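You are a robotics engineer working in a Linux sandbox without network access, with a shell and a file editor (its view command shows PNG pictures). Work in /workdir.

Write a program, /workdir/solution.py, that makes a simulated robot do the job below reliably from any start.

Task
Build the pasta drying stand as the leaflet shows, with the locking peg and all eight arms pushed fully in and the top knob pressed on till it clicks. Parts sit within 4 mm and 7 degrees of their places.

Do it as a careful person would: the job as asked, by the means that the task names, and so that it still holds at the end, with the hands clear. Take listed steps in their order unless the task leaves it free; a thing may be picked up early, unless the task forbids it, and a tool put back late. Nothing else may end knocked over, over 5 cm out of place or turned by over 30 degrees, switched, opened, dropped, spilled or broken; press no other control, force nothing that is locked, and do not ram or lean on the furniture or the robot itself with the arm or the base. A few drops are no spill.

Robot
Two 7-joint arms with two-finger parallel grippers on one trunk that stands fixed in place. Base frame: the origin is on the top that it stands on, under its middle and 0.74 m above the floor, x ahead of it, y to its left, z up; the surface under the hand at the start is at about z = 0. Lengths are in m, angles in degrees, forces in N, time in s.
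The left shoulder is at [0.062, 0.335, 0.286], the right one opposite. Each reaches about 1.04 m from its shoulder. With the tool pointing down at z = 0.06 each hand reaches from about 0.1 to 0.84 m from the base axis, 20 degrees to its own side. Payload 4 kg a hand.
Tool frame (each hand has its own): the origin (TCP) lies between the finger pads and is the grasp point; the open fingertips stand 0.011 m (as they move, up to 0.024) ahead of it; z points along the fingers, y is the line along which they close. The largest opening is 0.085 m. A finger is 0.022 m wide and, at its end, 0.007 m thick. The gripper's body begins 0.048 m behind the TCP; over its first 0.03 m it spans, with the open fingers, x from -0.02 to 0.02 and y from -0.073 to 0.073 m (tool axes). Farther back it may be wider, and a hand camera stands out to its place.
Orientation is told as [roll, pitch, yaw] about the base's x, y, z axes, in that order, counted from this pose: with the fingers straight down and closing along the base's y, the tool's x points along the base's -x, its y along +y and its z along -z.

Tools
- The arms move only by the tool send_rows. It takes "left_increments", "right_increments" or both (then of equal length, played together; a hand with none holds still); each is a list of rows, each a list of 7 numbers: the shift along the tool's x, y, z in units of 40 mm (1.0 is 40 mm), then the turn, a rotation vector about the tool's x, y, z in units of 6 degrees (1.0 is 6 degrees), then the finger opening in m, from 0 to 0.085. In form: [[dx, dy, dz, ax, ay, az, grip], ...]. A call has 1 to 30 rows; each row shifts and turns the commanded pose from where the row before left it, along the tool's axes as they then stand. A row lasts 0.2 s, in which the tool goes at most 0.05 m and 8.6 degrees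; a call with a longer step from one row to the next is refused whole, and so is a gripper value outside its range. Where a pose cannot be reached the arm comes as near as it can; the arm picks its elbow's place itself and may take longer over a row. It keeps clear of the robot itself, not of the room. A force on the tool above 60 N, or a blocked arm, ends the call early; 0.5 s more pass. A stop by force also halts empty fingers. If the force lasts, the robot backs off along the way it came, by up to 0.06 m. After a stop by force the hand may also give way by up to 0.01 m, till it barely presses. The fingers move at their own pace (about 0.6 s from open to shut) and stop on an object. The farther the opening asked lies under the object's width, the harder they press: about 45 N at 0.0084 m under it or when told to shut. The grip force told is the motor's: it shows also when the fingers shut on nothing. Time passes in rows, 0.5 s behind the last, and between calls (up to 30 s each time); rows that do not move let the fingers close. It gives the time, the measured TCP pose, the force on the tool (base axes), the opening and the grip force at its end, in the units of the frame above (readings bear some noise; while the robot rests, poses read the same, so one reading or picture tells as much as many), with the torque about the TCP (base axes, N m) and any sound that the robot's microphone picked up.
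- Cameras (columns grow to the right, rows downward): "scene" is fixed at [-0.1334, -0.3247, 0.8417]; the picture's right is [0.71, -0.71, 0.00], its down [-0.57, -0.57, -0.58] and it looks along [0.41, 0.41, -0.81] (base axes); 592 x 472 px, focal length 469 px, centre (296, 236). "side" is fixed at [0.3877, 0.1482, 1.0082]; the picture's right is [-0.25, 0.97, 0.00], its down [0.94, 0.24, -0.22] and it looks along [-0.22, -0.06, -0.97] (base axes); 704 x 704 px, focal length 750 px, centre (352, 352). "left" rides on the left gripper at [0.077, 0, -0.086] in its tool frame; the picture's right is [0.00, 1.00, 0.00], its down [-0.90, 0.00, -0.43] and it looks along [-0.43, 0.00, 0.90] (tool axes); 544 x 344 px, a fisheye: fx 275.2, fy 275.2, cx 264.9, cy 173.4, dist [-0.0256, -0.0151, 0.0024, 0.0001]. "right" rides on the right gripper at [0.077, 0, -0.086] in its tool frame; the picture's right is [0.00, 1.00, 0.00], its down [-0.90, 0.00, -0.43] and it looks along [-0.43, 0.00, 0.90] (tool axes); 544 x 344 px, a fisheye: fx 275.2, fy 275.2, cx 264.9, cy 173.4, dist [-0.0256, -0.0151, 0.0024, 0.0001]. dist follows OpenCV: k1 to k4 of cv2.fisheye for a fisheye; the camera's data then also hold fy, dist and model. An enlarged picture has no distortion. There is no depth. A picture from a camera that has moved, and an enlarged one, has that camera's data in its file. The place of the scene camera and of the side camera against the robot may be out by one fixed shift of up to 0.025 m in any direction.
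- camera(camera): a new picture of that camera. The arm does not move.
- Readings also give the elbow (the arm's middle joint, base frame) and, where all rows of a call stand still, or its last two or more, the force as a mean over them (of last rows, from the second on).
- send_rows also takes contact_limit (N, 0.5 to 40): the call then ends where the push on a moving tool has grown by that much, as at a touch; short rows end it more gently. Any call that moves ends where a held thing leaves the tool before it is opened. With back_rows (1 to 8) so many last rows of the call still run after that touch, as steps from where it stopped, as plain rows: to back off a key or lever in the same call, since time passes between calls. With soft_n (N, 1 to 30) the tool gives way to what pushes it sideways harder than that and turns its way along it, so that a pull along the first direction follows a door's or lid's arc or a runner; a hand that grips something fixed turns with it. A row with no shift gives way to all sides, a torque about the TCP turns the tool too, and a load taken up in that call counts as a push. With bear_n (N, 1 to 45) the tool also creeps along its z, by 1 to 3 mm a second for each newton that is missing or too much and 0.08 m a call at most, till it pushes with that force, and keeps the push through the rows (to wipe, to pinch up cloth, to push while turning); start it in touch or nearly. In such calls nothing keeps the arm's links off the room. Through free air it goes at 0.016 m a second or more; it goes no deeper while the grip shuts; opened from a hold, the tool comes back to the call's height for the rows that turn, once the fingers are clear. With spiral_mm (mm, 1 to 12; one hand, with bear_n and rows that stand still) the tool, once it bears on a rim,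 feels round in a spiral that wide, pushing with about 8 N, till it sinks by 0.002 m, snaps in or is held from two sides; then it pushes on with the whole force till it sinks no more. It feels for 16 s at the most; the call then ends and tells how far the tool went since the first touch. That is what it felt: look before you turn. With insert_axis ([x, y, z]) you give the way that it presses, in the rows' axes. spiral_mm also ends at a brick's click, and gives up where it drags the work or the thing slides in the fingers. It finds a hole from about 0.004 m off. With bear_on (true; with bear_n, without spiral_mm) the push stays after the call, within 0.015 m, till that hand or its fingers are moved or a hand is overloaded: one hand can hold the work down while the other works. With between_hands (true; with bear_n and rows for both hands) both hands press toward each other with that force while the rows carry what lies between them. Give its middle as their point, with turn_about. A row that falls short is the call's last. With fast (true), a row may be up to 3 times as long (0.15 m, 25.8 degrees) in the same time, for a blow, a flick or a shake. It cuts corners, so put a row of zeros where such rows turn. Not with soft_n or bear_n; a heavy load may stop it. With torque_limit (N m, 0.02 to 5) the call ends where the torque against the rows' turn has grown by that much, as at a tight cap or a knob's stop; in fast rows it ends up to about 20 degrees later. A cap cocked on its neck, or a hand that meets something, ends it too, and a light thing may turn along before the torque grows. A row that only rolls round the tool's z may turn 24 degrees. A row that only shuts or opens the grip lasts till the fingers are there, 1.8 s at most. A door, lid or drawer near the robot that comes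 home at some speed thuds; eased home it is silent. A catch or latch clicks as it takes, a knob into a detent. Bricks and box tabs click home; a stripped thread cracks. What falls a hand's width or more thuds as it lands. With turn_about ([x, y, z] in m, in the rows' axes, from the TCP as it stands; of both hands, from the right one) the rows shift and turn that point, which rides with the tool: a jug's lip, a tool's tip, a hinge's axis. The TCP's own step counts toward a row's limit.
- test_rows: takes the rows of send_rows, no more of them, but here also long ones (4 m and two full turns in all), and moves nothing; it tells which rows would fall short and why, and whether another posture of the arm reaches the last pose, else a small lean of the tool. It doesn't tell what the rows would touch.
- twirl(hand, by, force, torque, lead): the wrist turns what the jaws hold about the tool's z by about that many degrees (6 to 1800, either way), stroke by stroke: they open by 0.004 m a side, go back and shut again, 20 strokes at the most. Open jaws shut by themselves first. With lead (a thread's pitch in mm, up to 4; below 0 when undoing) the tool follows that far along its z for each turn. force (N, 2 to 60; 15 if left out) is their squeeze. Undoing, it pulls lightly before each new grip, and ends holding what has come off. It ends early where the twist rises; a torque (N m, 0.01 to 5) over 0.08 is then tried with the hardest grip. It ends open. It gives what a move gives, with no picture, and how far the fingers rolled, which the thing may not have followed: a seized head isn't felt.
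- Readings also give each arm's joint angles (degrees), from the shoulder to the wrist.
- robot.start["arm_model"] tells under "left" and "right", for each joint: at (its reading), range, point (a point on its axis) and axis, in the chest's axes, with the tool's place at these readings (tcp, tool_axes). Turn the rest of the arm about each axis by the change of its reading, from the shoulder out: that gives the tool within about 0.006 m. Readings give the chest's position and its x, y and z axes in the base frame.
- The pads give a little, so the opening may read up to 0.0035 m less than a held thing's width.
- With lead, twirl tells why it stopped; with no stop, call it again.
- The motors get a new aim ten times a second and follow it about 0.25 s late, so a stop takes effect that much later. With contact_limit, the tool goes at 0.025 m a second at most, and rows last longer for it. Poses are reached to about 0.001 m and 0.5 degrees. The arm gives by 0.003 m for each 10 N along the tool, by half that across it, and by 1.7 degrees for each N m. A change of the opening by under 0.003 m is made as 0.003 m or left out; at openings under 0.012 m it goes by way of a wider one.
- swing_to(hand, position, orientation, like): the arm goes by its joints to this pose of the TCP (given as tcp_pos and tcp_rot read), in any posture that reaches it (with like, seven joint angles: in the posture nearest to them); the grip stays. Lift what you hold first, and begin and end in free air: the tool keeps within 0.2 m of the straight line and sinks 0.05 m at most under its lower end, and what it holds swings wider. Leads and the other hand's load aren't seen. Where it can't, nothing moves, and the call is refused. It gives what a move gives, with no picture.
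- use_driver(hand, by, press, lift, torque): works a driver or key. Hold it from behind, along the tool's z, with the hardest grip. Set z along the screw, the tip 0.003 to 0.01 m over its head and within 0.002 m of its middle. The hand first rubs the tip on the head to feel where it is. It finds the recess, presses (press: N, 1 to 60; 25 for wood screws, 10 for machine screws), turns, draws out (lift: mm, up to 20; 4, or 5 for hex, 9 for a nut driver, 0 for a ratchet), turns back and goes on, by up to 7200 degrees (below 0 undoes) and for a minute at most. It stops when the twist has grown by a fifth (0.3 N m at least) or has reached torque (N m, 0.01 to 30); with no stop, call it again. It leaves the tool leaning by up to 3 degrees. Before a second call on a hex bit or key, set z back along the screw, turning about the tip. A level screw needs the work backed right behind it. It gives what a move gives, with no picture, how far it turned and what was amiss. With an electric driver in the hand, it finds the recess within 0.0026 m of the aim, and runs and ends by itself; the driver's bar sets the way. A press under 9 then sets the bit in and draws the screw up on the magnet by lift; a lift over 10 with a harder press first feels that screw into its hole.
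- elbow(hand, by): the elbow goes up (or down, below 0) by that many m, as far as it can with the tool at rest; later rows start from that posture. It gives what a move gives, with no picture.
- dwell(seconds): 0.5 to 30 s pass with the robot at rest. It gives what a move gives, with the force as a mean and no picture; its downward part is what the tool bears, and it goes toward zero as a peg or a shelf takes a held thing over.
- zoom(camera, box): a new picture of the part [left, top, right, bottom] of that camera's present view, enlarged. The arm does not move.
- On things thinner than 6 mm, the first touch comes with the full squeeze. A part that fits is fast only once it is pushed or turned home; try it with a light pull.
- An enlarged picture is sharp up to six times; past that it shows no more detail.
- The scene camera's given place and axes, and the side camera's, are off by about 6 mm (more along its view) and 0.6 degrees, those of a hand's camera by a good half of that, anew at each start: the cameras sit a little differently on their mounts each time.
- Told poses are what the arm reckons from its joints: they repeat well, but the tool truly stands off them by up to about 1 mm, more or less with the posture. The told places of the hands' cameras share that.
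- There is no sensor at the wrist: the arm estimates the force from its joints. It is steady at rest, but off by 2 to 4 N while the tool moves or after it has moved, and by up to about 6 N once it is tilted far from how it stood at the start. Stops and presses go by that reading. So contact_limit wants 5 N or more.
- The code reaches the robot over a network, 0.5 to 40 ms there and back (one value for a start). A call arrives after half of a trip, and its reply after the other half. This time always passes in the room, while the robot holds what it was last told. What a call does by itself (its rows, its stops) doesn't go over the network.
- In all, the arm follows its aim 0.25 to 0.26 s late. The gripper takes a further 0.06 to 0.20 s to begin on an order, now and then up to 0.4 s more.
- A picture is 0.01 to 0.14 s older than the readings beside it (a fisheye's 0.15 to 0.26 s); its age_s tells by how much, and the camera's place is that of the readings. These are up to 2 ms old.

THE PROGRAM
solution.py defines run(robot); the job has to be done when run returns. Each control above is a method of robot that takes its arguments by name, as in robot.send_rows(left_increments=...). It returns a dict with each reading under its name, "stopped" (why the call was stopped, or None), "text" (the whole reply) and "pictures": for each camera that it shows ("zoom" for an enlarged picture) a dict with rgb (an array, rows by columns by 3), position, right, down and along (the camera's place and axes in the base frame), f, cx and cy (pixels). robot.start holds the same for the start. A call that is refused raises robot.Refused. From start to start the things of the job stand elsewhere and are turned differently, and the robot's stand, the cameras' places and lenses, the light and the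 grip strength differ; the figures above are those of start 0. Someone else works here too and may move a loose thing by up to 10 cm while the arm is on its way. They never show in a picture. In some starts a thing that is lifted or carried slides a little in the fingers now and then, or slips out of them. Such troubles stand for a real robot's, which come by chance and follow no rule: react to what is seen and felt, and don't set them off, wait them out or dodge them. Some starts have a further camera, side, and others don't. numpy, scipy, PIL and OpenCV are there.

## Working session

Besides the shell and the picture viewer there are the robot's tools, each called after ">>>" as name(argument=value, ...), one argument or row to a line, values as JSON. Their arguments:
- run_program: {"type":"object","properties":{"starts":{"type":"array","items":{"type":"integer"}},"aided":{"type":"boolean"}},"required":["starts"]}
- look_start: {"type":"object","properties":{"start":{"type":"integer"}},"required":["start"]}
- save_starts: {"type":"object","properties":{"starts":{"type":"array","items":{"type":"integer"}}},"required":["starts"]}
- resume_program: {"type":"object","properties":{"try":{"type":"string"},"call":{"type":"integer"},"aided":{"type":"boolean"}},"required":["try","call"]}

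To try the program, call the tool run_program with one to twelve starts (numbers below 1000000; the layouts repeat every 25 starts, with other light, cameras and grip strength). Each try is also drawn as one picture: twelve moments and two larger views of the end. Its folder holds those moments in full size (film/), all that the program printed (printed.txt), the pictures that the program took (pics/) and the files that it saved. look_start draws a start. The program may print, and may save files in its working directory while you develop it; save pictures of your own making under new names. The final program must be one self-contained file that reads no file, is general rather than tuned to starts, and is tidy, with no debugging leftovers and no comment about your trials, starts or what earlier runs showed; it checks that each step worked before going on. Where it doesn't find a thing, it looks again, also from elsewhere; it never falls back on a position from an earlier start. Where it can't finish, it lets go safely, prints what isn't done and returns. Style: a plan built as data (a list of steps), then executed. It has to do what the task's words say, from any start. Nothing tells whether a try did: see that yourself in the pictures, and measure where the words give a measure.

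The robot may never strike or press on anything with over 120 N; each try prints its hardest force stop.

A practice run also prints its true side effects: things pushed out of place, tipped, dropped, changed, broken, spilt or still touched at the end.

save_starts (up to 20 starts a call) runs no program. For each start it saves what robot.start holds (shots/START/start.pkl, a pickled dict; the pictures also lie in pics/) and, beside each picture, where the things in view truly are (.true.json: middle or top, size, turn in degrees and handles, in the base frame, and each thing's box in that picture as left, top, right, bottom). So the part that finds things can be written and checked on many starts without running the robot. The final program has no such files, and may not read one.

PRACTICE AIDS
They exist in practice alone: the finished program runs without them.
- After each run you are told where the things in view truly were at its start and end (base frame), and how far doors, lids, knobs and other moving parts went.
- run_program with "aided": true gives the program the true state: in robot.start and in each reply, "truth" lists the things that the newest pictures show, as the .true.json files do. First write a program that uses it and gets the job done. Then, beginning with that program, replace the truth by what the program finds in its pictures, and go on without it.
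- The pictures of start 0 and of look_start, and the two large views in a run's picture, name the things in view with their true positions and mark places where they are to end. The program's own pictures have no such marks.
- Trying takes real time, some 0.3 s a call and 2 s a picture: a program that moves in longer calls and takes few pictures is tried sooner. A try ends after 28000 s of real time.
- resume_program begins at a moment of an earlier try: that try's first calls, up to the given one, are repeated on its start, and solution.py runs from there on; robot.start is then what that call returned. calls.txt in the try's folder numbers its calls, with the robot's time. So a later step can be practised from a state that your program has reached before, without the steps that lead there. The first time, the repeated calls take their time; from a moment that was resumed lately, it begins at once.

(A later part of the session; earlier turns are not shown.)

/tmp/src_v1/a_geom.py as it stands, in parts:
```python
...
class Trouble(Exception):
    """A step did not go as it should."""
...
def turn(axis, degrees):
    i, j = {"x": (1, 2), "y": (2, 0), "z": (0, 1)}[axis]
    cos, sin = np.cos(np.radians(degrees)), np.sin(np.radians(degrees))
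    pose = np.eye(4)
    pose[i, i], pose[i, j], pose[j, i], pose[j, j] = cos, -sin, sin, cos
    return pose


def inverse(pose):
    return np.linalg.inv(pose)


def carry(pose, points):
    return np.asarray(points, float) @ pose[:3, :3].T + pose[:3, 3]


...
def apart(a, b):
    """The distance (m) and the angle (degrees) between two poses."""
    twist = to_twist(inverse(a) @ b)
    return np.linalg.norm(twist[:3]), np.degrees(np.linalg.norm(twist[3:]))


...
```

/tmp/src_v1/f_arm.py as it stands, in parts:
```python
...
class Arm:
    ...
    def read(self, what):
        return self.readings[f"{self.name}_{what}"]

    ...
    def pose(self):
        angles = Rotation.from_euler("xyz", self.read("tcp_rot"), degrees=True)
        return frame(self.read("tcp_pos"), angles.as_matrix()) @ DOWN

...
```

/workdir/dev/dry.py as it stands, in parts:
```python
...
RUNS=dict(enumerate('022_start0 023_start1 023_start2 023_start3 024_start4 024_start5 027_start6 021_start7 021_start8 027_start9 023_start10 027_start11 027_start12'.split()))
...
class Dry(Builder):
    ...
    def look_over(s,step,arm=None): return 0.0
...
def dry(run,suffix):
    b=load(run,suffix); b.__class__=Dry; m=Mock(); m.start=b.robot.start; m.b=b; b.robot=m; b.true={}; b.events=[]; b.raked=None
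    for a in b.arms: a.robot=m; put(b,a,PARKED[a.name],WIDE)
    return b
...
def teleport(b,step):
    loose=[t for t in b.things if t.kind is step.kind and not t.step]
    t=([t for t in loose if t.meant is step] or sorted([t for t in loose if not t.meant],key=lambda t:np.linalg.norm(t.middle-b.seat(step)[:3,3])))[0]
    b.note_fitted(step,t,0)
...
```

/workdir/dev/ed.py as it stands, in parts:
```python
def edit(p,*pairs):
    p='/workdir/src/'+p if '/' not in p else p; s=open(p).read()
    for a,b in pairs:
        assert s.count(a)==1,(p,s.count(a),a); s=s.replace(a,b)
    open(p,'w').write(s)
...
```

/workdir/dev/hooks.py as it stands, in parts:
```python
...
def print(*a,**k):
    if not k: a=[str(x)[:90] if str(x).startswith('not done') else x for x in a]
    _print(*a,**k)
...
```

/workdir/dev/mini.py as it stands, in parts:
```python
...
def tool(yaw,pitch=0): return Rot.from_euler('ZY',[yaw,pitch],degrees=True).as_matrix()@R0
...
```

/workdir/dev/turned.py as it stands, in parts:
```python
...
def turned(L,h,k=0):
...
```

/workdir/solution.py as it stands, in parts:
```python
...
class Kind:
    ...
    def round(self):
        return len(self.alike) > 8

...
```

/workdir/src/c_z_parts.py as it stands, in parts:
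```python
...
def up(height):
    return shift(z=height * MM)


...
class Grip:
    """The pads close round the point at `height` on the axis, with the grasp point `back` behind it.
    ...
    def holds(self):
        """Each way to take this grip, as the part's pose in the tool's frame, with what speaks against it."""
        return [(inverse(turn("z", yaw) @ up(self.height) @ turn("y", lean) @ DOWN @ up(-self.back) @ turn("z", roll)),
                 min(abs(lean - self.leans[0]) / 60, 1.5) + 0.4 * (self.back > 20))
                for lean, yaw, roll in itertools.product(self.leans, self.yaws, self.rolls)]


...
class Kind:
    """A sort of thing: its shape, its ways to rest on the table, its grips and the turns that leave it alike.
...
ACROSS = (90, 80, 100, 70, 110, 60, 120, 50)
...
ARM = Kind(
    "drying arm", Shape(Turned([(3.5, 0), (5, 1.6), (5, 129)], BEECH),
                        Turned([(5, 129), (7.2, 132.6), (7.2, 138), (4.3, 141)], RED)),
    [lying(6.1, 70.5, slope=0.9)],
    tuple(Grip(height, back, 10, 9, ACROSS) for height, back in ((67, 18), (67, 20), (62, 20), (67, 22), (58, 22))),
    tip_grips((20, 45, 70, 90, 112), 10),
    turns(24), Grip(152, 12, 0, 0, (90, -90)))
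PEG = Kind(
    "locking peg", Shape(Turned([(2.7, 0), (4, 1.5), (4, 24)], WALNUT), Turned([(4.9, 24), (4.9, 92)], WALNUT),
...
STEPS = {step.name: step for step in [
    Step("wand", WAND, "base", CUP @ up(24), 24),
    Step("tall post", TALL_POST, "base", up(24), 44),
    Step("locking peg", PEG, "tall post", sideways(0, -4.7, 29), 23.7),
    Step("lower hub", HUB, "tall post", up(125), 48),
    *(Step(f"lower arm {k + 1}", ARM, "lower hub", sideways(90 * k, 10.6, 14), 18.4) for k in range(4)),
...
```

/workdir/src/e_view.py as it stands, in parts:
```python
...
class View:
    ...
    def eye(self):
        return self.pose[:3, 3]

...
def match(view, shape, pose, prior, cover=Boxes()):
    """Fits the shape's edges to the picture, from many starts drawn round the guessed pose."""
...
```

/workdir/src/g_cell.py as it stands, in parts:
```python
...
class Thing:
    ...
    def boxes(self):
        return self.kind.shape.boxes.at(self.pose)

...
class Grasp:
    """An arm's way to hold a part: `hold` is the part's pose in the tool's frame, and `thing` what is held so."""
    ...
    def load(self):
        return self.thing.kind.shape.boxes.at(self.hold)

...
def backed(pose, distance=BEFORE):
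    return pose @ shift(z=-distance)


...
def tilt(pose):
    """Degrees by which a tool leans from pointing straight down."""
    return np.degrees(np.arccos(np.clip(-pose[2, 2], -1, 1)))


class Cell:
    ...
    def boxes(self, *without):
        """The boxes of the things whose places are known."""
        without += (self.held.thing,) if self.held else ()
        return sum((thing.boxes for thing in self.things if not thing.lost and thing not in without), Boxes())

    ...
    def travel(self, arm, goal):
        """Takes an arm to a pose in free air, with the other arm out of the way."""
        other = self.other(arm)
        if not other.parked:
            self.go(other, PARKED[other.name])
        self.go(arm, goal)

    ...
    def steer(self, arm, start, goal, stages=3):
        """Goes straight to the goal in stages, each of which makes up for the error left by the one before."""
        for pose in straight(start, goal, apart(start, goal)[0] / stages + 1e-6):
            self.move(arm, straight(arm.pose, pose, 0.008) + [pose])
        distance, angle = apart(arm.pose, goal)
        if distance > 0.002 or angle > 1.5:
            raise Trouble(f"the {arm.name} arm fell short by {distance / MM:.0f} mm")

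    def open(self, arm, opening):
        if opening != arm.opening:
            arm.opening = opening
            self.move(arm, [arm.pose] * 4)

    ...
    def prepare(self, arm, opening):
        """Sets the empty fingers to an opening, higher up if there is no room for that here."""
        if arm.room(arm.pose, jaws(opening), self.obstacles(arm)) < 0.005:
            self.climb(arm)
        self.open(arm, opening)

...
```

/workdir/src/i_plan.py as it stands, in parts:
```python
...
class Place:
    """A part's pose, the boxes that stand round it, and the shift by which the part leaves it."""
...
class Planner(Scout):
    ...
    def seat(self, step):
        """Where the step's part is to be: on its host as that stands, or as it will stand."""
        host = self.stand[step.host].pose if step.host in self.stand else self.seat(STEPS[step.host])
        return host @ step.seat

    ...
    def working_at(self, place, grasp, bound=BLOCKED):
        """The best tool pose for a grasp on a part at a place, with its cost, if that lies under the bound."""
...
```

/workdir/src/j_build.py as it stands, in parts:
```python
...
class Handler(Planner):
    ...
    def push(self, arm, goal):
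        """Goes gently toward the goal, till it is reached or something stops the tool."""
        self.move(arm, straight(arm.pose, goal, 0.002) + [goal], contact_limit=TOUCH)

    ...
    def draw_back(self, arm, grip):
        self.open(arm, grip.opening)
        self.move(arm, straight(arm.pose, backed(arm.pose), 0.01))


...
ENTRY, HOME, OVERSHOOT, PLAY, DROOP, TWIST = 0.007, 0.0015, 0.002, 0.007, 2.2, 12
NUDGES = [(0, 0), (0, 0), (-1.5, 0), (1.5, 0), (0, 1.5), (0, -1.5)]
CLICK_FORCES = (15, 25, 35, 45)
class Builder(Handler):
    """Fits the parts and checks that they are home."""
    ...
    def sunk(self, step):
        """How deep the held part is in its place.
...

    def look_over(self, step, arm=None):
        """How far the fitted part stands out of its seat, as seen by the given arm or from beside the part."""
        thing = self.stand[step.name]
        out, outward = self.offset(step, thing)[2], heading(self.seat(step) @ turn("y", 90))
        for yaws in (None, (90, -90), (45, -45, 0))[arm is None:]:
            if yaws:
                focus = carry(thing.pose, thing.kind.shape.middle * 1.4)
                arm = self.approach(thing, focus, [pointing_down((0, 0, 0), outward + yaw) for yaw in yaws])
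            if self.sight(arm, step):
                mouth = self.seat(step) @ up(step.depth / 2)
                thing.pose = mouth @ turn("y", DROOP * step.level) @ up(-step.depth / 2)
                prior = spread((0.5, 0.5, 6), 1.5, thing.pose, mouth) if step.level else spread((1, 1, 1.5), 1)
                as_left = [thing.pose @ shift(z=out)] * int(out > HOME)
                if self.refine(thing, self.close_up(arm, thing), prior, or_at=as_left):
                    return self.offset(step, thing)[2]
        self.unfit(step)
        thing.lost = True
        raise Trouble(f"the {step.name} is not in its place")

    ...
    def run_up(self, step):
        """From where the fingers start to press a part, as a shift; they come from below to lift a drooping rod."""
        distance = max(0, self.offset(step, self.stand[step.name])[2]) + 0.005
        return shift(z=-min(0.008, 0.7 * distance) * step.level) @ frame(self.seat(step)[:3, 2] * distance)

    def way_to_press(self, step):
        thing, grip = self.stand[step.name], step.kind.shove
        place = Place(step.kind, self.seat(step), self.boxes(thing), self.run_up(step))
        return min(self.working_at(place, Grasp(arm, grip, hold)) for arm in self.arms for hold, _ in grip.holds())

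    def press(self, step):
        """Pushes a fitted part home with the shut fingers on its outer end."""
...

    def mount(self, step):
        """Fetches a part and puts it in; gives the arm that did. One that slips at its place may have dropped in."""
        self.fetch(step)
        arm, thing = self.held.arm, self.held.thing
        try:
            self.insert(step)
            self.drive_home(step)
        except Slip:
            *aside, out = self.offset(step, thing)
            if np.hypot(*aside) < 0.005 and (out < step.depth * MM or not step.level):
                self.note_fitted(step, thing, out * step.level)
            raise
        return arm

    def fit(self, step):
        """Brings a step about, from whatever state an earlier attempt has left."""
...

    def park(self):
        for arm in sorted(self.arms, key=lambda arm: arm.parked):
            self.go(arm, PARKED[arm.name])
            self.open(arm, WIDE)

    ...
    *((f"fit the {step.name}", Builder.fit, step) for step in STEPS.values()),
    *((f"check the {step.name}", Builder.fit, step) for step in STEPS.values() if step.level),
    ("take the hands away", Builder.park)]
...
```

```bash
cd /workdir && cmp solution.py /tmp/final_v2.py && cat > /tmp/judge2.py <<'E'
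import numpy as np
D={
22:((.33,.079,-79),(.339,.032,-80),[(.347,-.001,-78),(.409,.097,13),(.314,.158,102),(.251,.063,-168),(.4,.038,-30),(.373,.148,57),(.263,.126,144),(.288,.009,-120)],(102,-123)),
23:((.297,.173,-95),(.294,.125,-94),[(.292,.092,-94),(.379,.166,-4),(.308,.254,82),(.217,.179,176),(.35,.111,-50),(.361,.225,39),(.248,.237,127),(.237,.119,-138)],(-5,129)),
24:((.324,.095,-106),(.309,.049,-107),[(.303,.016,-105),(.402,.073,-15),(.347,.172,73),(.246,.118,163),(.364,.023,-61),(.396,.134,29),(.288,.167,117),(.253,.056,-151)],(-15,-63)),
53:((.278,.102,-81),(.284,.055,-82),[(.291,.021,-80),(.358,.115,10),(.265,.182,99),(.198,.089,-171),(.346,.056,-34),(.326,.168,54),(.213,.149,145),(.231,.036,-126)],(-81,55))}
for k,(b,p,A,H) in D.items():
    def e(a,r,ref):
        d=(a[2]-ref+22.5)%45-22.5; y=np.radians(a[2]-d); return np.hypot(a[0]-b[0]-r*np.cos(y),a[1]-b[1]-r*np.sin(y))*1e3,d,np.hypot(a[0]-b[0],a[1]-b[1])*1e3
    E=np.array([e(a,.0811,b[2]) for a in A]); F=np.array([e(a,.0811,H[i//4]) for i,a in enumerate(A)])
    print(k,'peg off %.1f mm %.0f deg r %.1f'%e(p,.0473,b[2]),'| from base',E[:,0].round(1),E[:,1],'| from hub',F[:,0].round(1),'r',E[:,2].round(1))
E
python3 /tmp/judge2.py
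```

```text
22 peg off 0.6 mm -1 deg r 47.9 | from base [1.6 2.6 0.8 0.8 5.2 2.9 1.7 4.3] [ 1.  2.  1.  1.  4.  1. -2.  4.] | from hub [0.7 1.2 0.9 0.9 3.7 1.5 3.  2.9] r [81.8 81.  80.6 80.6 81.1 81.3 81.8 81.6]
23 peg off 1.4 mm 1 deg r 48.1 | from base [2.1 1.2 3.9 1.3 0.9 1.9 3.6 2.8] [ 1.  1. -3.  1.  0. -1. -3.  2.] | from hub [2.1 1.2 3.9 1.3 2.2 1.4 2.3 4.2] r [81.2 82.3 81.7 80.2 81.6 82.5 80.6 80.7]
24 peg off 2.0 mm -1 deg r 48.4 | from base [1.7 0.4 1.2 0.6 1.3 1.1 3.5 0.3] [ 1.  1. -1. -1.  0.  0. -2.  0.] | from hub [0.7 1.1 2.4 2.  3.2 2.2 0.9 2.5] r [81.7 81.  80.4 81.3 82.4 81.9 80.5 81. ]
53 peg off 1.4 mm -1 deg r 47.4 | from base [1.  0.3 0.3 0.3 2.9 0.5 0.9 0.8] [1. 1. 0. 0. 2. 0. 1. 0.] | from hub [1.  0.3 0.3 0.3 1.6 1.5 1.5 0.6] r [82.  81.  81.  81.  82.1 81.6 80.2 81. ]
```

View /workdir/runs/040_start22/film.png

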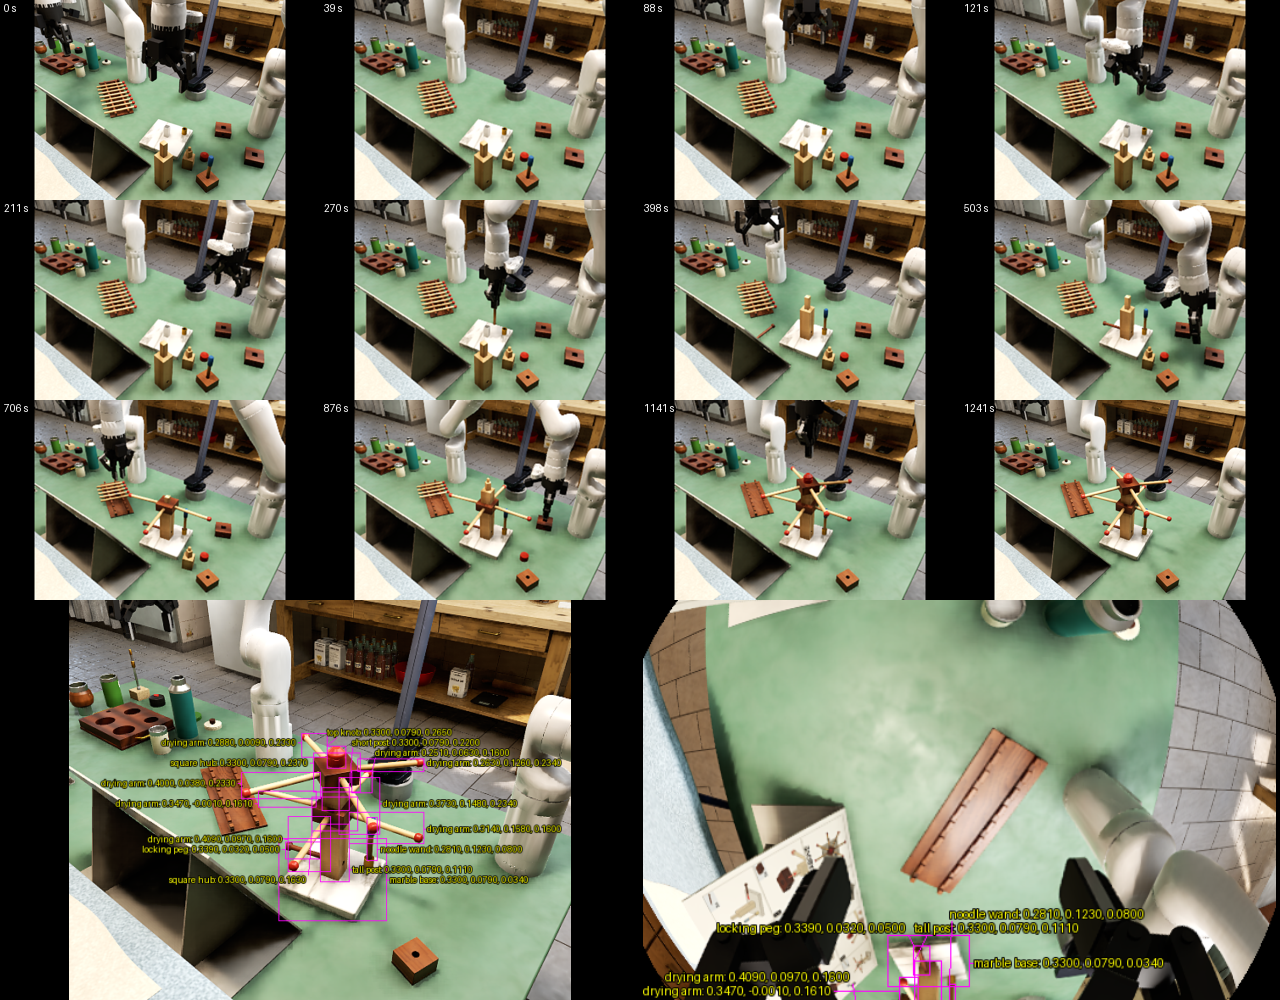

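```bash
cd /workdir && cat > /tmp/yaw.py <<'E'
import pickle,sys,numpy as np,re
def replies(run):
    f=open(f'/workdir/runs/{run}/replies.pkl','rb'); pickle.load(f)
    while True:
        try: yield pickle.load(f)
        except EOFError: return
for run in sys.argv[1:]:
    log=open(f'/workdir/runs/{run}/log.txt').read().split('\n'); ev={}
    for l in log:
        m=re.match(r'\[(\d+) \d+s\] (=====.*|press.*|sunk.*|look_over.*|TROUBLE.*)',l)
        if m: ev.setdefault(int(m[1]),[]).append(m[2][:60])
    last={}; base=None; print('#####',run)
    for n,(name,kw,r) in enumerate(replies(run),1):
        if isinstance(r,dict) and r.get('truth'):
            T=r['truth']; base=next((t for t in T if t['name']=='marble base'),base); out=[]
            for t in T:
                c=np.array(t['centre'])-base['centre'] if base else None
                if base is None or t['centre'][2]<.15: continue
                if t['name']=='drying arm' and np.hypot(*c[:2])<.086:
                    a=np.degrees(np.arctan2(c[1],c[0]))-base['yaw']; k=int(round(a/45))%8; d=(t['yaw']-base['yaw']+22.5)%45-22.5; key='a%d'%k; v=(d,round(t['centre'][2]*1e3))
                elif t['name']=='square hub' and np.hypot(*c[:2])<.003: key='H%d'%(t['centre'][2]>.2); v=((t['yaw']-base['yaw']+22.5)%45-22.5,t['tilt'])
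                else: continue
                if last.get(key)!=v: out.append('%s %+.0f/%s'%(key,*v)); last[key]=v
            if out: print('  ',n,name,out)
        for e in ev.get(n,[]):
            if ' arm' in e and not e.startswith('look_over') or e.startswith('press'): print(n,e)
E
python3 /tmp/yaw.py 036_start27 036_start28 | cut -c1-150 | head -190
```

```text
##### 036_start27
   201 send_rows ['H1 +0/0']
   210 send_rows ['H0 +0/0']
214 ===== fit the lower arm 1
   226 send_rows ['a7 +0/225']
   228 zoom ['a7 +0/224']
   240 send_rows ['a0 +0/163', 'H0 +0/1']
   242 send_rows ['a0 +0/160', 'H0 +0/0']
246 ===== fit the lower arm 2
   253 send_rows ['a0 +17/220']
   254 send_rows ['a0 +0/160', 'a1 +0/226']
   266 send_rows ['H0 +0/1']
   268 send_rows ['a0 -1/160', 'H0 -1/0']
   269 send_rows ['a3 +0/226']
   281 send_rows ['a0 -2/160', 'H0 -2/0']
   283 send_rows ['a0 -1/160', 'a2 -1/161', 'H0 -1/0']
   285 send_rows ['a2 -1/160']
289 ===== fit the lower arm 3
   298 send_rows ['a3 +0/201']
   310 send_rows ['a0 -2/159', 'a2 -2/160', 'H0 -2/1']
   312 send_rows ['a0 -1/159', 'a2 -1/160', 'a4 +0/162', 'H0 -1/1']
   314 send_rows ['a0 -1/160', 'a4 +1/160', 'H0 -1/0']
318 ===== fit the lower arm 4
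   326 send_rows ['a5 -2/223']
   338 send_rows ['a0 +0/160', 'a2 +0/160', 'a4 +2/160', 'H0 +0/0']
   340 send_rows ['a2 +1/159', 'a4 +3/160', 'a6 -1/162', 'H0 +0/1']
   342 send_rows ['a2 +1/160', 'a6 -1/161', 'H0 +0/0']
   368 send_rows ['a2 +1/159']
   370 send_rows ['a2 +1/160']
   391 send_rows ['H1 +1/0']
   392 send_rows ['H1 +0/1']
   394 send_rows ['H1 +0/0', 'a0 +0/159', 'a2 +1/159']
   395 send_rows ['a0 +0/160', 'a2 +1/160']
398 ===== fit the upper arm 1
   409 send_rows ['a2 +0/294']
   410 zoom ['a2 +1/160', 'a2 +0/294']
   411 zoom ['a2 +1/160', 'a2 +0/294']
   412 send_rows ['a2 +1/160']
   423 send_rows ['H1 +0/1', 'a1 +0/237']
   425 send_rows ['H1 +0/0', 'a1 +0/233']
429 ===== fit the upper arm 2
   438 send_rows ['a4 +0/294']
   439 zoom ['a4 +3/160', 'a4 +0/294']
   440 zoom ['a4 +3/160', 'a4 +0/294']
   441 send_rows ['a4 +3/160']
   450 send_rows ['a6 +0/161']
   452 send_rows ['H1 +1/2', 'a6 +0/160', 'a1 +1/233', 'a3 -1/237']
   454 send_rows ['H1 +1/0', 'a6 +0/161', 'a3 +0/234']
458 ===== fit the upper arm 3
   481 send_rows ['a4 +1/298']
   482 zoom ['a4 +3/160', 'a4 +1/298']
   483 zoom ['a4 +3/160', 'a4 +1/298']
   484 send_rows ['a4 +3/160']
   495 send_rows ['H1 +1/1', 'a0 +0/159', 'a2 +1/159', 'a6 -1/161', 'a1 +2/233', 'a5 +0/236']
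   497 send_rows ['H1 +1/0', 'a0 +0/160', 'a2 +1/160', 'a6 +0/161', 'a5 +0/234']
501 ===== fit the upper arm 4
507 TROUBLE the drying arm slipped out of the fingers
507 TROUBLE the left arm cannot go there
   531 send_rows ['a6 +1/297']
   532 send_rows ['a6 +0/161', 'a6 +0/297']
   533 zoom ['a6 +0/161', 'a6 +0/297']
   534 zoom ['a6 +0/161', 'a6 +0/297']
   535 send_rows ['a6 +0/161']
   546 send_rows ['H1 +1/1', 'a2 +1/159', 'a4 +3/159', 'a6 -1/161', 'H0 +0/1', 'a1 +2/234', 'a3 +0/233', 'a7 +0/236']
   548 send_rows ['H1 +1/0', 'a2 +1/160', 'a4 +3/160', 'H0 +0/0', 'a1 +2/233', 'a3 +0/234', 'a7 +1/234']
562 TROUBLE the right arm cannot go there
   633 send_rows ['a2 +1/159', 'a6 +0/161', 'a1 +2/234', 'a3 +0/233']
   634 send_rows ['a1 +2/233', 'a7 +0/234']
   635 send_rows ['a2 +1/160', 'a3 +0/234', 'a7 +1/234']
   644 send_rows ['a0 +0/159', 'a7 +0/233']
   645 send_rows ['a4 +2/160', 'a5 -1/234']
   646 send_rows ['a0 +0/160', 'a1 +1/233', 'a7 +0/234']
646 press ('top knob', '') cpu 0.2
655 ===== check the lower arm 1
660 ===== check the lower arm 2
665 ===== check the lower arm 3
669 ===== check the lower arm 4
674 ===== check the upper arm 1
679 ===== check the upper arm 2
683 ===== check the upper arm 3
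687 ===== check the upper arm 4
##### 036_start28
   192 send_rows ['H1 +1/0']
   196 send_rows ['H1 +0/0']
   201 send_rows ['H0 +0/0']
205 ===== fit the lower arm 1
   218 send_rows ['a7 -1/226']
   220 zoom ['a7 -1/225']
   232 send_rows ['a0 +0/162', 'H0 +0/1']
   234 send_rows ['a0 +0/160', 'H0 +0/0']
238 ===== fit the lower arm 2
   245 send_rows ['a1 -21/222']
   246 send_rows ['a1 +0/225']
   260 send_rows ['a0 +0/158', 'a2 +0/163', 'H0 +0/1']
   262 send_rows ['a0 +0/160', 'a2 +0/159', 'H0 +0/0']
266 ===== fit the lower arm 3
   276 send_rows ['a4 -1/230']
   290 send_rows ['a0 +0/159', 'a4 +0/162']
   292 send_rows ['a0 +0/160', 'a4 +0/161']
296 ===== fit the lower arm 4
   305 send_rows ['a6 +0/230']
   307 zoom ['a6 +1/230']
   317 send_rows ['a0 +1/160', 'a2 +1/158', 'a4 +1/161', 'H0 +1/1']
   319 send_rows ['a0 +0/160', 'a4 +0/161', 'a6 +0/163']
   321 send_rows ['a2 +1/159', 'a6 +0/161', 'H0 +0/0']
336 TROUBLE the right arm cannot go there
   420 send_rows ['a0 +0/159', 'a2 +0/159']
   421 send_rows ['a0 +0/160']
425 TROUBLE the left arm cannot go there
   440 send_rows ['H1 -1/1']
   445 send_rows ['H1 +0/0']
   447 send_rows ['H1 -1/0']
   448 send_rows ['H1 +0/1']
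   449 send_rows ['H1 -1/0', 'a0 +0/159']
   450 send_rows ['a0 +0/160', 'a6 -1/161']
453 ===== fit the upper arm 1
   463 send_rows ['a0 -1/295']
   464 zoom ['a0 +0/160', 'a0 -1/295']
   465 zoom ['a0 +0/160', 'a0 -1/295']
   466 send_rows ['a0 +0/160']
   475 send_rows ['a0 +0/162', 'a2 +0/162', 'a4 +0/160', 'a6 +0/160']
   477 send_rows ['H1 +0/0', 'a0 +0/160', 'a2 +1/159', 'a4 +0/161', 'a6 -1/161']
   478 send_rows ['a4 -1/297']
   479 zoom ['a4 +0/161', 'a4 -1/297']
   480 zoom ['a4 +0/161', 'a4 -1/297']
   481 send_rows ['a4 +0/161']
   492 send_rows ['a0 +0/162', 'a2 +0/161', 'a4 +0/160', 'a6 -1/160', 'a1 +1/237']
   494 send_rows ['a0 +0/161', 'H0 +0/1', 'a1 +0/235']
   495 send_rows ['a2 +1/161', 'a1 +1/235']
   496 send_rows ['a0 +0/160', 'a4 +0/161', 'a1 +0/235']
   498 send_rows ['a0 +0/161', 'a4 +0/160', 'a1 +0/237']
   499 send_rows ['a1 +1/237']
   500 send_rows ['a2 +1/160', 'a1 +0/237']
   502 send_rows ['a2 +1/161']
   503 send_rows ['a4 +1/161', 'a1 +1/237']
   504 send_rows ['a0 +0/160', 'a4 +0/161']
   506 send_rows ['a0 +0/161', 'a4 +1/160']
   507 send_rows ['a4 +1/161', 'a6 -2/160']
   508 send_rows ['H1 +0/2', 'a0 +0/160', 'a2 +1/160', 'H0 +0/0']
   510 send_rows ['a0 +0/161', 'a2 +1/161', 'a4 +1/160', 'a1 +0/237']
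   511 send_rows ['a6 -2/159', 'a1 +1/237']
   512 send_rows ['a0 +0/160', 'a2 +1/160', 'a4 +1/161', 'a6 -2/160', 'H0 +0/1']
   514 send_rows ['a0 +0/161', 'a2 +1/161', 'a4 +1/160', 'a6 -2/159', 'a1 +0/237']
   515 send_rows ['a2 +2/161', 'a1 +1/237']
   516 send_rows ['a0 -1/160', 'a2 +1/160', 'a4 +1/161', 'a6 -3/160']
   518 send_rows ['H1 +0/1', 'a2 +1/159', 'H0 +0/0', 'a1 +1/236']
   519 send_rows ['H1 +0/0', 'a1 +1/233']
523 ===== fit the upper arm 2
   531 send_rows ['a2 +0/296']
   532 zoom ['a2 +1/159', 'a2 +0/296']
   533 zoom ['a2 +1/159', 'a2 +0/296']
   534 send_rows ['a2 +1/159']
   543 send_rows ['H1 +1/0', 'a2 +1/160', 'a1 +1/234']
   545 send_rows ['a0 -1/159', 'a2 +2/160', 'a3 +1/236']
   547 send_rows ['a0 +0/160', 'a2 +2/159', 'a1 +1/233', 'a3 +1/235']
551 ===== fit the upper arm 3
   559 send_rows ['a4 +0/299']
   560 zoom ['a4 +1/161', 'a4 +0/299']
   561 zoom ['a4 +1/161', 'a4 +0/299']
   562 send_rows ['a4 +1/161']
   573 send_rows ['H1 +1/1', 'a0 +0/159', 'a1 +2/232', 'a3 +2/234', 'a5 +0/236']
   574 zoom ['H1 +2/1']
   575 send_rows ['H1 +2/0', 'a0 +0/160', 'a1 +2/233', 'a3 +2/235', 'a5 +1/234']
579 ===== fit the upper arm 4
   588 send_rows ['a6 +1/295']
   589 zoom ['a6 -3/160', 'a6 +1/295']
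   590 zoom ['a6 -3/160', 'a6 +1/295']
   591 send_rows ['a6 -3/160']
   600 send_rows ['H1 +1/1', 'a3 +2/234', 'a5 +1/235']
   602 send_rows ['H1 +1/0', 'a1 +2/234', 'a3 +1/234', 'a5 +1/234', 'a7 +0/236']
   604 send_rows ['a1 +2/233', 'a3 +1/235', 'a7 +0/234']
   629 send_rows ['a3 +1/234', 'a7 +0/235']
   630 send_rows ['a1 +2/234', 'a5 +1/233']
   631 send_rows ['a1 +2/233', 'a5 +1/234', 'a7 +0/234']
638 ===== check the lower arm 1
645 ===== check the lower arm 2
652 ===== check the lower arm 3
656 ===== check the lower arm 4
661 ===== check the upper arm 1
667 ===== check the upper arm 2
671 ===== check the upper arm 3
675 ===== check the upper arm 4
```

```bash
cd /workdir && cp -r src /tmp/src_v2 && sed -n '/check the lower arm 1/,$p' runs/036_start28/log.txt | cut -c1-170 | grep -E "====|drying|look_over" | head -40; cat dev/res.py; cd dev && PYTHONPATH=. python3 - <<'E'
from ed import *
edit('c_z_parts.py',
('''PEG = Kind(''','''COMB = Grip(100, 14, 0, 28, ACROSS)
PEG = Kind('''))
edit('j_build.py',
('''NUDGES = ''','''ASKEW, COMB_GAP = 0.0016, 0.012
NUDGES = '''),
('''    def look_over(self, step, arm=None):''','''    def hanging(self, step):
        """The pose of a part that is home; a rod droops in its play."""
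        return self.seat(step) @ up(step.depth / 2) @ turn("y", DROOP * step.level) @ up(-step.depth / 2)

    def look_over(self, step, arm=None):'''),
('''                mouth = self.seat(step) @ up(step.depth / 2)
                thing.pose = mouth @ turn("y", DROOP * step.level) @ up(-step.depth / 2)
''','''                thing.pose, mouth = self.hanging(step), self.seat(step) @ up(step.depth / 2)
'''),
('''    def way_to_press(self, step):
        thing, grip = self.stand[step.name], step.kind.shove
        place = Place(step.kind, self.seat(step), self.boxes(thing), self.run_up(step))
        return min(self.working_at(place, Grasp(arm, grip, hold)) for arm in self.arms for hold, _ in grip.holds())
''','''    def way_to_touch(self, step, grip, pose, way_out):
        """The best way to put the empty fingers to a fitted part at a pose."""
        place = Place(step.kind, pose, self.boxes(self.stand[step.name]), way_out)
        return min(self.working_at(place, Grasp(arm, grip, hold)) for arm in self.arms for hold, _ in grip.holds())

    def way_to_press(self, step):
        return self.way_to_touch(step, step.kind.shove, self.seat(step), self.run_up(step))
'''),
('''    def mount(self, step):''','''    def comb(self, step):
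        """Brings an arm that has swung aside in its play back into line, between fingers that do not quite shut."""
        way = self.way_to_touch(step, COMB, self.hanging(step), np.eye(4))
        if not way.grasp:
            raise Trouble("the fingers cannot get round it")
        arm = way.grasp.arm
        self.prepare(arm, COMB.opening)
        self.travel(arm, backed(way.tool))
        self.steer(arm, backed(way.tool), backed(way.tool, 0.035), stages=1)
        self.push(arm, way.tool)
        if apart(arm.pose, way.tool)[0] < 0.003:
            self.open(arm, COMB_GAP)
        self.draw_back(arm, COMB)

    def mount(self, step):'''),
('''    def park(self):''','''    def askew(self, step):
        """Whether the middle of a fitted arm is seen beside the line of its hole."""
        return step.kind is ARM and abs(carry(inverse(self.seat(step)), self.stand[step.name].middle)[1]) > ASKEW

    def check(self, step):
        """Makes sure that a rod is still home after the later work, and sets an arm straight where that can be done."""
        self.fit(step)
        for _ in range(2):
            if self.askew(step):
                try:
                    self.comb(step)
                except Trouble as trouble:
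                    print(f"straighten the {step.name}: {trouble}")
                self.fit(step)

    def park(self):'''),
('(f"check the {step.name}", Builder.fit, step)','(f"check the {step.name}", Builder.check, step)'))
E
cd ..; cat > /tmp/comb.py <<'E'
__name__='x'; exec(open('/workdir/dev/turned.py').read())
for L in list(range(17))[int(sys.argv[1])::2]:
    b=dry(RUNS[L],'keep_top_knob_within_reach'); t0=time.process_time(); out=[]
    for s in STEPS.values(): teleport(b,s)
    for s in STEPS.values():
        if s.kind is ARM:
            w=b.way_to_touch(s,COMB,b.hanging(s),np.eye(4))
            try: b.comb(s); out.append('%s%.0f/%.0f'%(w.grasp.arm.name[0],tilt(w.tool),np.degrees(np.arcsin(abs(w.tool[2,1])))))
            except Trouble as e: out.append('X:'+str(e)[:22])
    b.park(); print(L,out,'%.0fs'%(time.process_time()-t0),real=1)
E
export OMP_NUM_THREADS=1; python3 /tmp/comb.py 0 > /tmp/o0 2>&1 & python3 /tmp/comb.py 1 > /tmp/o1 2>&1; wait; cat /tmp/o0 /tmp/o1
```

```text
[638 1353s] ===== check the lower arm 1
[645 1368s]   measure drying arm 1 sup 0.75 d [ 0.  -0.2 -0.3] [-0.   0.1 -0. ] sd [0.5 0.4 0.4] err [1.  1.5 2. ] tilt 3
[645 1368s] look_over ('lower arm 1', array([-0.34, -0.16, -0.33]), 'true out', '0.9', 'yaw 0.2') cpu 0.6
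[645 1368s] ===== check the lower arm 2
[652 1381s]   measure drying arm 1 sup 0.82 d [ 0.  -0.1 -0.1] [-0.8  0.4  0. ] sd [0.5 0.4 0.4] err [-0.8 -1.1  2.4] tilt 4
[652 1381s] look_over ('lower arm 2', array([-0.33, -0.08, -0.11]), 'true out', '0.1', 'yaw -0.4') cpu 0.4
[652 1381s] ===== check the lower arm 3
[656 1386s]   measure drying arm 1 sup 0.82 d [ 0.  -0.1 -0.1] [-0.6 -0.5  0. ] sd [0.5 0.4 0.4] err [-0.2 -0.7  1.2] tilt 14
[656 1386s] look_over ('lower arm 3', array([-0.34, -0.1 , -0.06]), 'true out', '-0.9', 'yaw -0.1') cpu 0.4
[656 1386s] ===== check the lower arm 4
[661 1395s]   measure drying arm 1 sup 0.80 d [0.1 0.2 0. ] [ 2.4  0.  -0. ] sd [0.5 0.4 0.4] err [ 1.4 -1.1  1.9] tilt 4
[661 1395s] look_over ('lower arm 4', array([-0.29,  0.24,  0.02]), 'true out', '0.4', 'yaw -0.3') cpu 0.6
[661 1395s] ===== check the upper arm 1
[667 1405s]   measure drying arm 1 sup 0.84 d [-0.1 -0.2 -0.2] [-0.9  0.5 -0. ] sd [0.5 0.4 0.5] err [-0.8  0.4  1.9] tilt 3
[667 1405s] look_over ('upper arm 1', array([-0.48, -0.25, -0.2 ]), 'true out', '0.2', 'yaw 45.6') cpu 0.4
[667 1405s] ===== check the upper arm 2
[671 1409s]   measure drying arm 1 sup 0.84 d [ 0.  -0.1 -0.5] [ 0.  -0.8  0. ] sd [0.5 0.4 0.5] err [-0.4 -0.4  1.6] tilt 8
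[671 1409s] look_over ('upper arm 2', array([-0.36, -0.15, -0.46]), 'true out', '-0.6', 'yaw 45.6') cpu 0.4
[671 1409s] ===== check the upper arm 3
[675 1413s]   measure drying arm 1 sup 0.80 d [-0.1  0.3 -0.5] [0.3 0.1 0. ] sd [0.5 0.4 0.5] err [ 1.4 -0.1  0.8] tilt 30
[675 1413s] look_over ('upper arm 3', array([-0.47,  0.35, -0.44]), 'true out', '0.2', 'yaw 45.4') cpu 0.4
[675 1413s] ===== check the upper arm 4
[679 1417s]   measure drying arm 1 sup 0.81 d [ 0.1 -0.2 -0.9] [ 0.4 -1.5  0. ] sd [0.5 0.4 0.5] err [1.8 0.6 2.6] tilt 7
[679 1417s] look_over ('upper arm 4', array([-0.29, -0.21, -0.86]), 'true out', '0.5', 'yaw 45.7') cpu 0.4
[679 1417s] ===== take the hands away
# usage: res.py RUN STEP [STOP] [extra.py] -> builds solution.py for a resume
import sys,glob,os
f=sorted(glob.glob(f'/workdir/runs/{sys.argv[1]}/state_*_{sys.argv[2]}.pkl'))[0]
t='\nSTATE=%r\n'%open(f,'rb').read()
if len(sys.argv)>3 and sys.argv[3]!='-': t+="_S['stop']=%r\n"%sys.argv[3].replace('_',' ')
if len(sys.argv)>4: t+=open(sys.argv[4]).read()
open('/tmp/extra.py','w').write(t); os.system('sh /workdir/dev/mk.sh /tmp/extra.py'); print(f)
0 ['l2/0', 'l2/0', 'l27/15', 'r2/0', 'l2/0', 'l2/0', 'r8/0', 'l2/0'] 10s
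2 ['l2/0', 'l2/0', 'r2/0', 'l2/0', 'l2/0', 'l2/0', 'r2/0', 'l2/0'] 11s
4 ['l2/0', 'l2/0', 'r2/0', 'l2/0', 'l2/0', 'l2/0', 'r2/0', 'l2/0'] 11s
6 ['l2/0', 'l2/0', 'l37/30', 'r2/0', 'l2/0', 'l2/0', 'r18/0', 'l2/0'] 11s
8 ['l2/0', 'l2/0', 'r2/0', 'l2/0', 'l2/0', 'l2/0', 'r2/0', 'l2/0'] 11s
10 ['l2/0', 'l2/0', 'r2/0', 'r2/0', 'l2/0', 'l2/0', 'r2/0', 'l2/0'] 11s
12 ['l2/0', 'l2/0', 'r2/0', 'r2/0', 'l2/0', 'l2/0', 'r2/0', 'l2/0'] 11s
14 ['l2/0', 'l2/0', 'r2/0', 'r2/0', 'l2/0', 'l2/0', 'r2/0', 'l2/0'] 11s
16 ['l2/0', 'l2/0', 'l2/0', 'r2/0', 'l2/0', 'l2/0', 'l2/0', 'l2/0'] 9s
1 ['l2/0', 'l2/0', 'l2/0', 'r2/0', 'l2/0', 'l2/0', 'r2/0', 'l2/0'] 11s
3 ['l2/0', 'l2/0', 'r2/0', 'r2/0', 'l2/0', 'l2/0', 'r2/0', 'l2/0'] 11s
5 ['l2/0', 'l2/0', 'r2/0', 'l2/0', 'l2/0', 'l2/0', 'r2/0', 'l2/0'] 11s
7 ['l2/0', 'l2/0', 'l2/0', 'r2/0', 'l2/0', 'l2/0', 'l2/0', 'l2/0'] 9s
9 ['l2/0', 'l2/0', 'r2/0', 'r2/0', 'l2/0', 'l2/0', 'r2/0', 'l2/0'] 10s
11 ['l2/0', 'l2/0', 'r2/0', 'r2/0', 'l2/0', 'l2/0', 'r2/0', 'l2/0'] 11s
13 ['l2/0', 'l2/0', 'r2/0', 'r2/0', 'l2/0', 'l2/0', 'r2/0', 'l2/0'] 11s
15 ['l2/0', 'l2/0', 'r2/0', 'r2/0', 'l2/0', 'l2/0', 'r2/0', 'l2/0'] 11s
```

```bash
cd /workdir; ls; ls runs | tail -5; cmp solution.py /tmp/final_v2.py && echo same; diff -ru /tmp/src_v2 src | head -200
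```

```text
__pycache__
dev
pics
runs
shots
solution.py
src
start0
040_start53
x13
x14
x15
x16
same
diff -ru /tmp/src_v2/c_z_parts.py src/c_z_parts.py
--- /tmp/src_v2/c_z_parts.py	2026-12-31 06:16:44.083263893 +0000
+++ src/c_z_parts.py	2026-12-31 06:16:44.130642657 +0000
@@ -142,6 +142,7 @@
     tuple(Grip(height, back, 10, 9, ACROSS) for height, back in ((67, 18), (67, 20), (62, 20), (67, 22), (58, 22))),
     tip_grips((20, 45, 70, 90, 112), 10),
     turns(24), Grip(152, 12, 0, 0, (90, -90)))
+COMB = Grip(100, 14, 0, 28, ACROSS)
 PEG = Kind(
     "locking peg", Shape(Turned([(2.7, 0), (4, 1.5), (4, 24)], WALNUT), Turned([(4.9, 24), (4.9, 92)], WALNUT),
                          Turned([(4.9, 92), (8.4, 96), (8.4, 102.2), (6.4, 104)], WALNUT)),
diff -ru /tmp/src_v2/j_build.py src/j_build.py
--- /tmp/src_v2/j_build.py	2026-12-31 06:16:44.093178950 +0000
+++ src/j_build.py	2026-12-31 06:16:44.131960708 +0000
@@ -132,6 +132,7 @@
 # ---------------------------------------------------------------- fitting
 
 ENTRY, HOME, OVERSHOOT, PLAY, DROOP, TWIST = 0.007, 0.0015, 0.002, 0.007, 2.2, 12
+ASKEW, COMB_GAP = 0.0016, 0.012
 NUDGES = [(0, 0), (0, 0), (-1.5, 0), (1.5, 0), (0, 1.5), (0, -1.5)]
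 CLICK_FORCES = (15, 25, 35, 45)
 
@@ -280,6 +281,10 @@
     def unfit(self, step):
         self.stand.pop(step.name).step = None
 
+    def hanging(self, step):
+        """The pose of a part that is home; a rod droops in its play."""
+        return self.seat(step) @ up(step.depth / 2) @ turn("y", DROOP * step.level) @ up(-step.depth / 2)
+
     def look_over(self, step, arm=None):
         """How far the fitted part stands out of its seat, as seen by the given arm or from beside the part."""
         thing = self.stand[step.name]
@@ -289,8 +294,7 @@
                 focus = carry(thing.pose, thing.kind.shape.middle * 1.4)
                 arm = self.approach(thing, focus, [pointing_down((0, 0, 0), outward + yaw) for yaw in yaws])
             if self.sight(arm, step):
-                mouth = self.seat(step) @ up(step.depth / 2)
-                thing.pose = mouth @ turn("y", DROOP * step.level) @ up(-step.depth / 2)
+                thing.pose, mouth = self.hanging(step), self.seat(step) @ up(step.depth / 2)
                 prior = spread((0.5, 0.5, 6), 1.5, thing.pose, mouth) if step.level else spread((1, 1, 1.5), 1)
                 as_left = [thing.pose @ shift(z=out)] * int(out > HOME)
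                 if self.refine(thing, self.close_up(arm, thing), prior, or_at=as_left):
@@ -308,11 +312,14 @@
         distance = max(0, self.offset(step, self.stand[step.name])[2]) + 0.005
         return shift(z=-min(0.008, 0.7 * distance) * step.level) @ frame(self.seat(step)[:3, 2] * distance)
 
-    def way_to_press(self, step):
-        thing, grip = self.stand[step.name], step.kind.shove
-        place = Place(step.kind, self.seat(step), self.boxes(thing), self.run_up(step))
+    def way_to_touch(self, step, grip, pose, way_out):
+        """The best way to put the empty fingers to a fitted part at a pose."""
+        place = Place(step.kind, pose, self.boxes(self.stand[step.name]), way_out)
         return min(self.working_at(place, Grasp(arm, grip, hold)) for arm in self.arms for hold, _ in grip.holds())
 
+    def way_to_press(self, step):
+        return self.way_to_touch(step, step.kind.shove, self.seat(step), self.run_up(step))
+
     def press(self, step):
         """Pushes a fitted part home with the shut fingers on its outer end."""
         way = self.way_to_press(step)
@@ -329,6 +336,20 @@
         self.stand[step.name].pose = self.seat(step)
         self.move(arm, straight(arm.pose, ready, 0.002) + straight(ready, backed(ready), 0.01))
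 
+    def comb(self, step):
+        """Brings an arm that has swung aside in its play back into line, between fingers that do not quite shut."""
+        way = self.way_to_touch(step, COMB, self.hanging(step), np.eye(4))
+        if not way.grasp:
+            raise Trouble("the fingers cannot get round it")
+        arm = way.grasp.arm
+        self.prepare(arm, COMB.opening)
+        self.travel(arm, backed(way.tool))
+        self.steer(arm, backed(way.tool), backed(way.tool, 0.035), stages=1)
+        self.push(arm, way.tool)
+        if apart(arm.pose, way.tool)[0] < 0.003:
+            self.open(arm, COMB_GAP)
+        self.draw_back(arm, COMB)
+
     def mount(self, step):
         """Fetches a part and puts it in; gives the arm that did. One that slips at its place may have dropped in."""
         self.fetch(step)
@@ -355,6 +376,21 @@
         if out > 2 * HOME or (step.clicks and not self.clicked):
             raise Trouble(f"the {step.name} is not fully home")
 
+    def askew(self, step):
+        """Whether the middle of a fitted arm is seen beside the line of its hole."""
+        return step.kind is ARM and abs(carry(inverse(self.seat(step)), self.stand[step.name].middle)[1]) > ASKEW
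+
+    def check(self, step):
+        """Makes sure that a rod is still home after the later work, and sets an arm straight where that can be done."""
+        self.fit(step)
+        for _ in range(2):
+            if self.askew(step):
+                try:
+                    self.comb(step)
+                except Trouble as trouble:
+                    print(f"straighten the {step.name}: {trouble}")
+                self.fit(step)
+
     def park(self):
         for arm in sorted(self.arms, key=lambda arm: arm.parked):
             self.go(arm, PARKED[arm.name])
@@ -389,7 +425,7 @@
     *((f"keep the {name} within reach", Builder.make_room, STEPS[name])
       for name in ("top knob", "upper hub", "short post", "lower hub")),
     *((f"fit the {step.name}", Builder.fit, step) for step in STEPS.values()),
-    *((f"check the {step.name}", Builder.fit, step) for step in STEPS.values() if step.level),
+    *((f"check the {step.name}", Builder.check, step) for step in STEPS.values() if step.level),
     ("take the hands away", Builder.park)]
 
 
```

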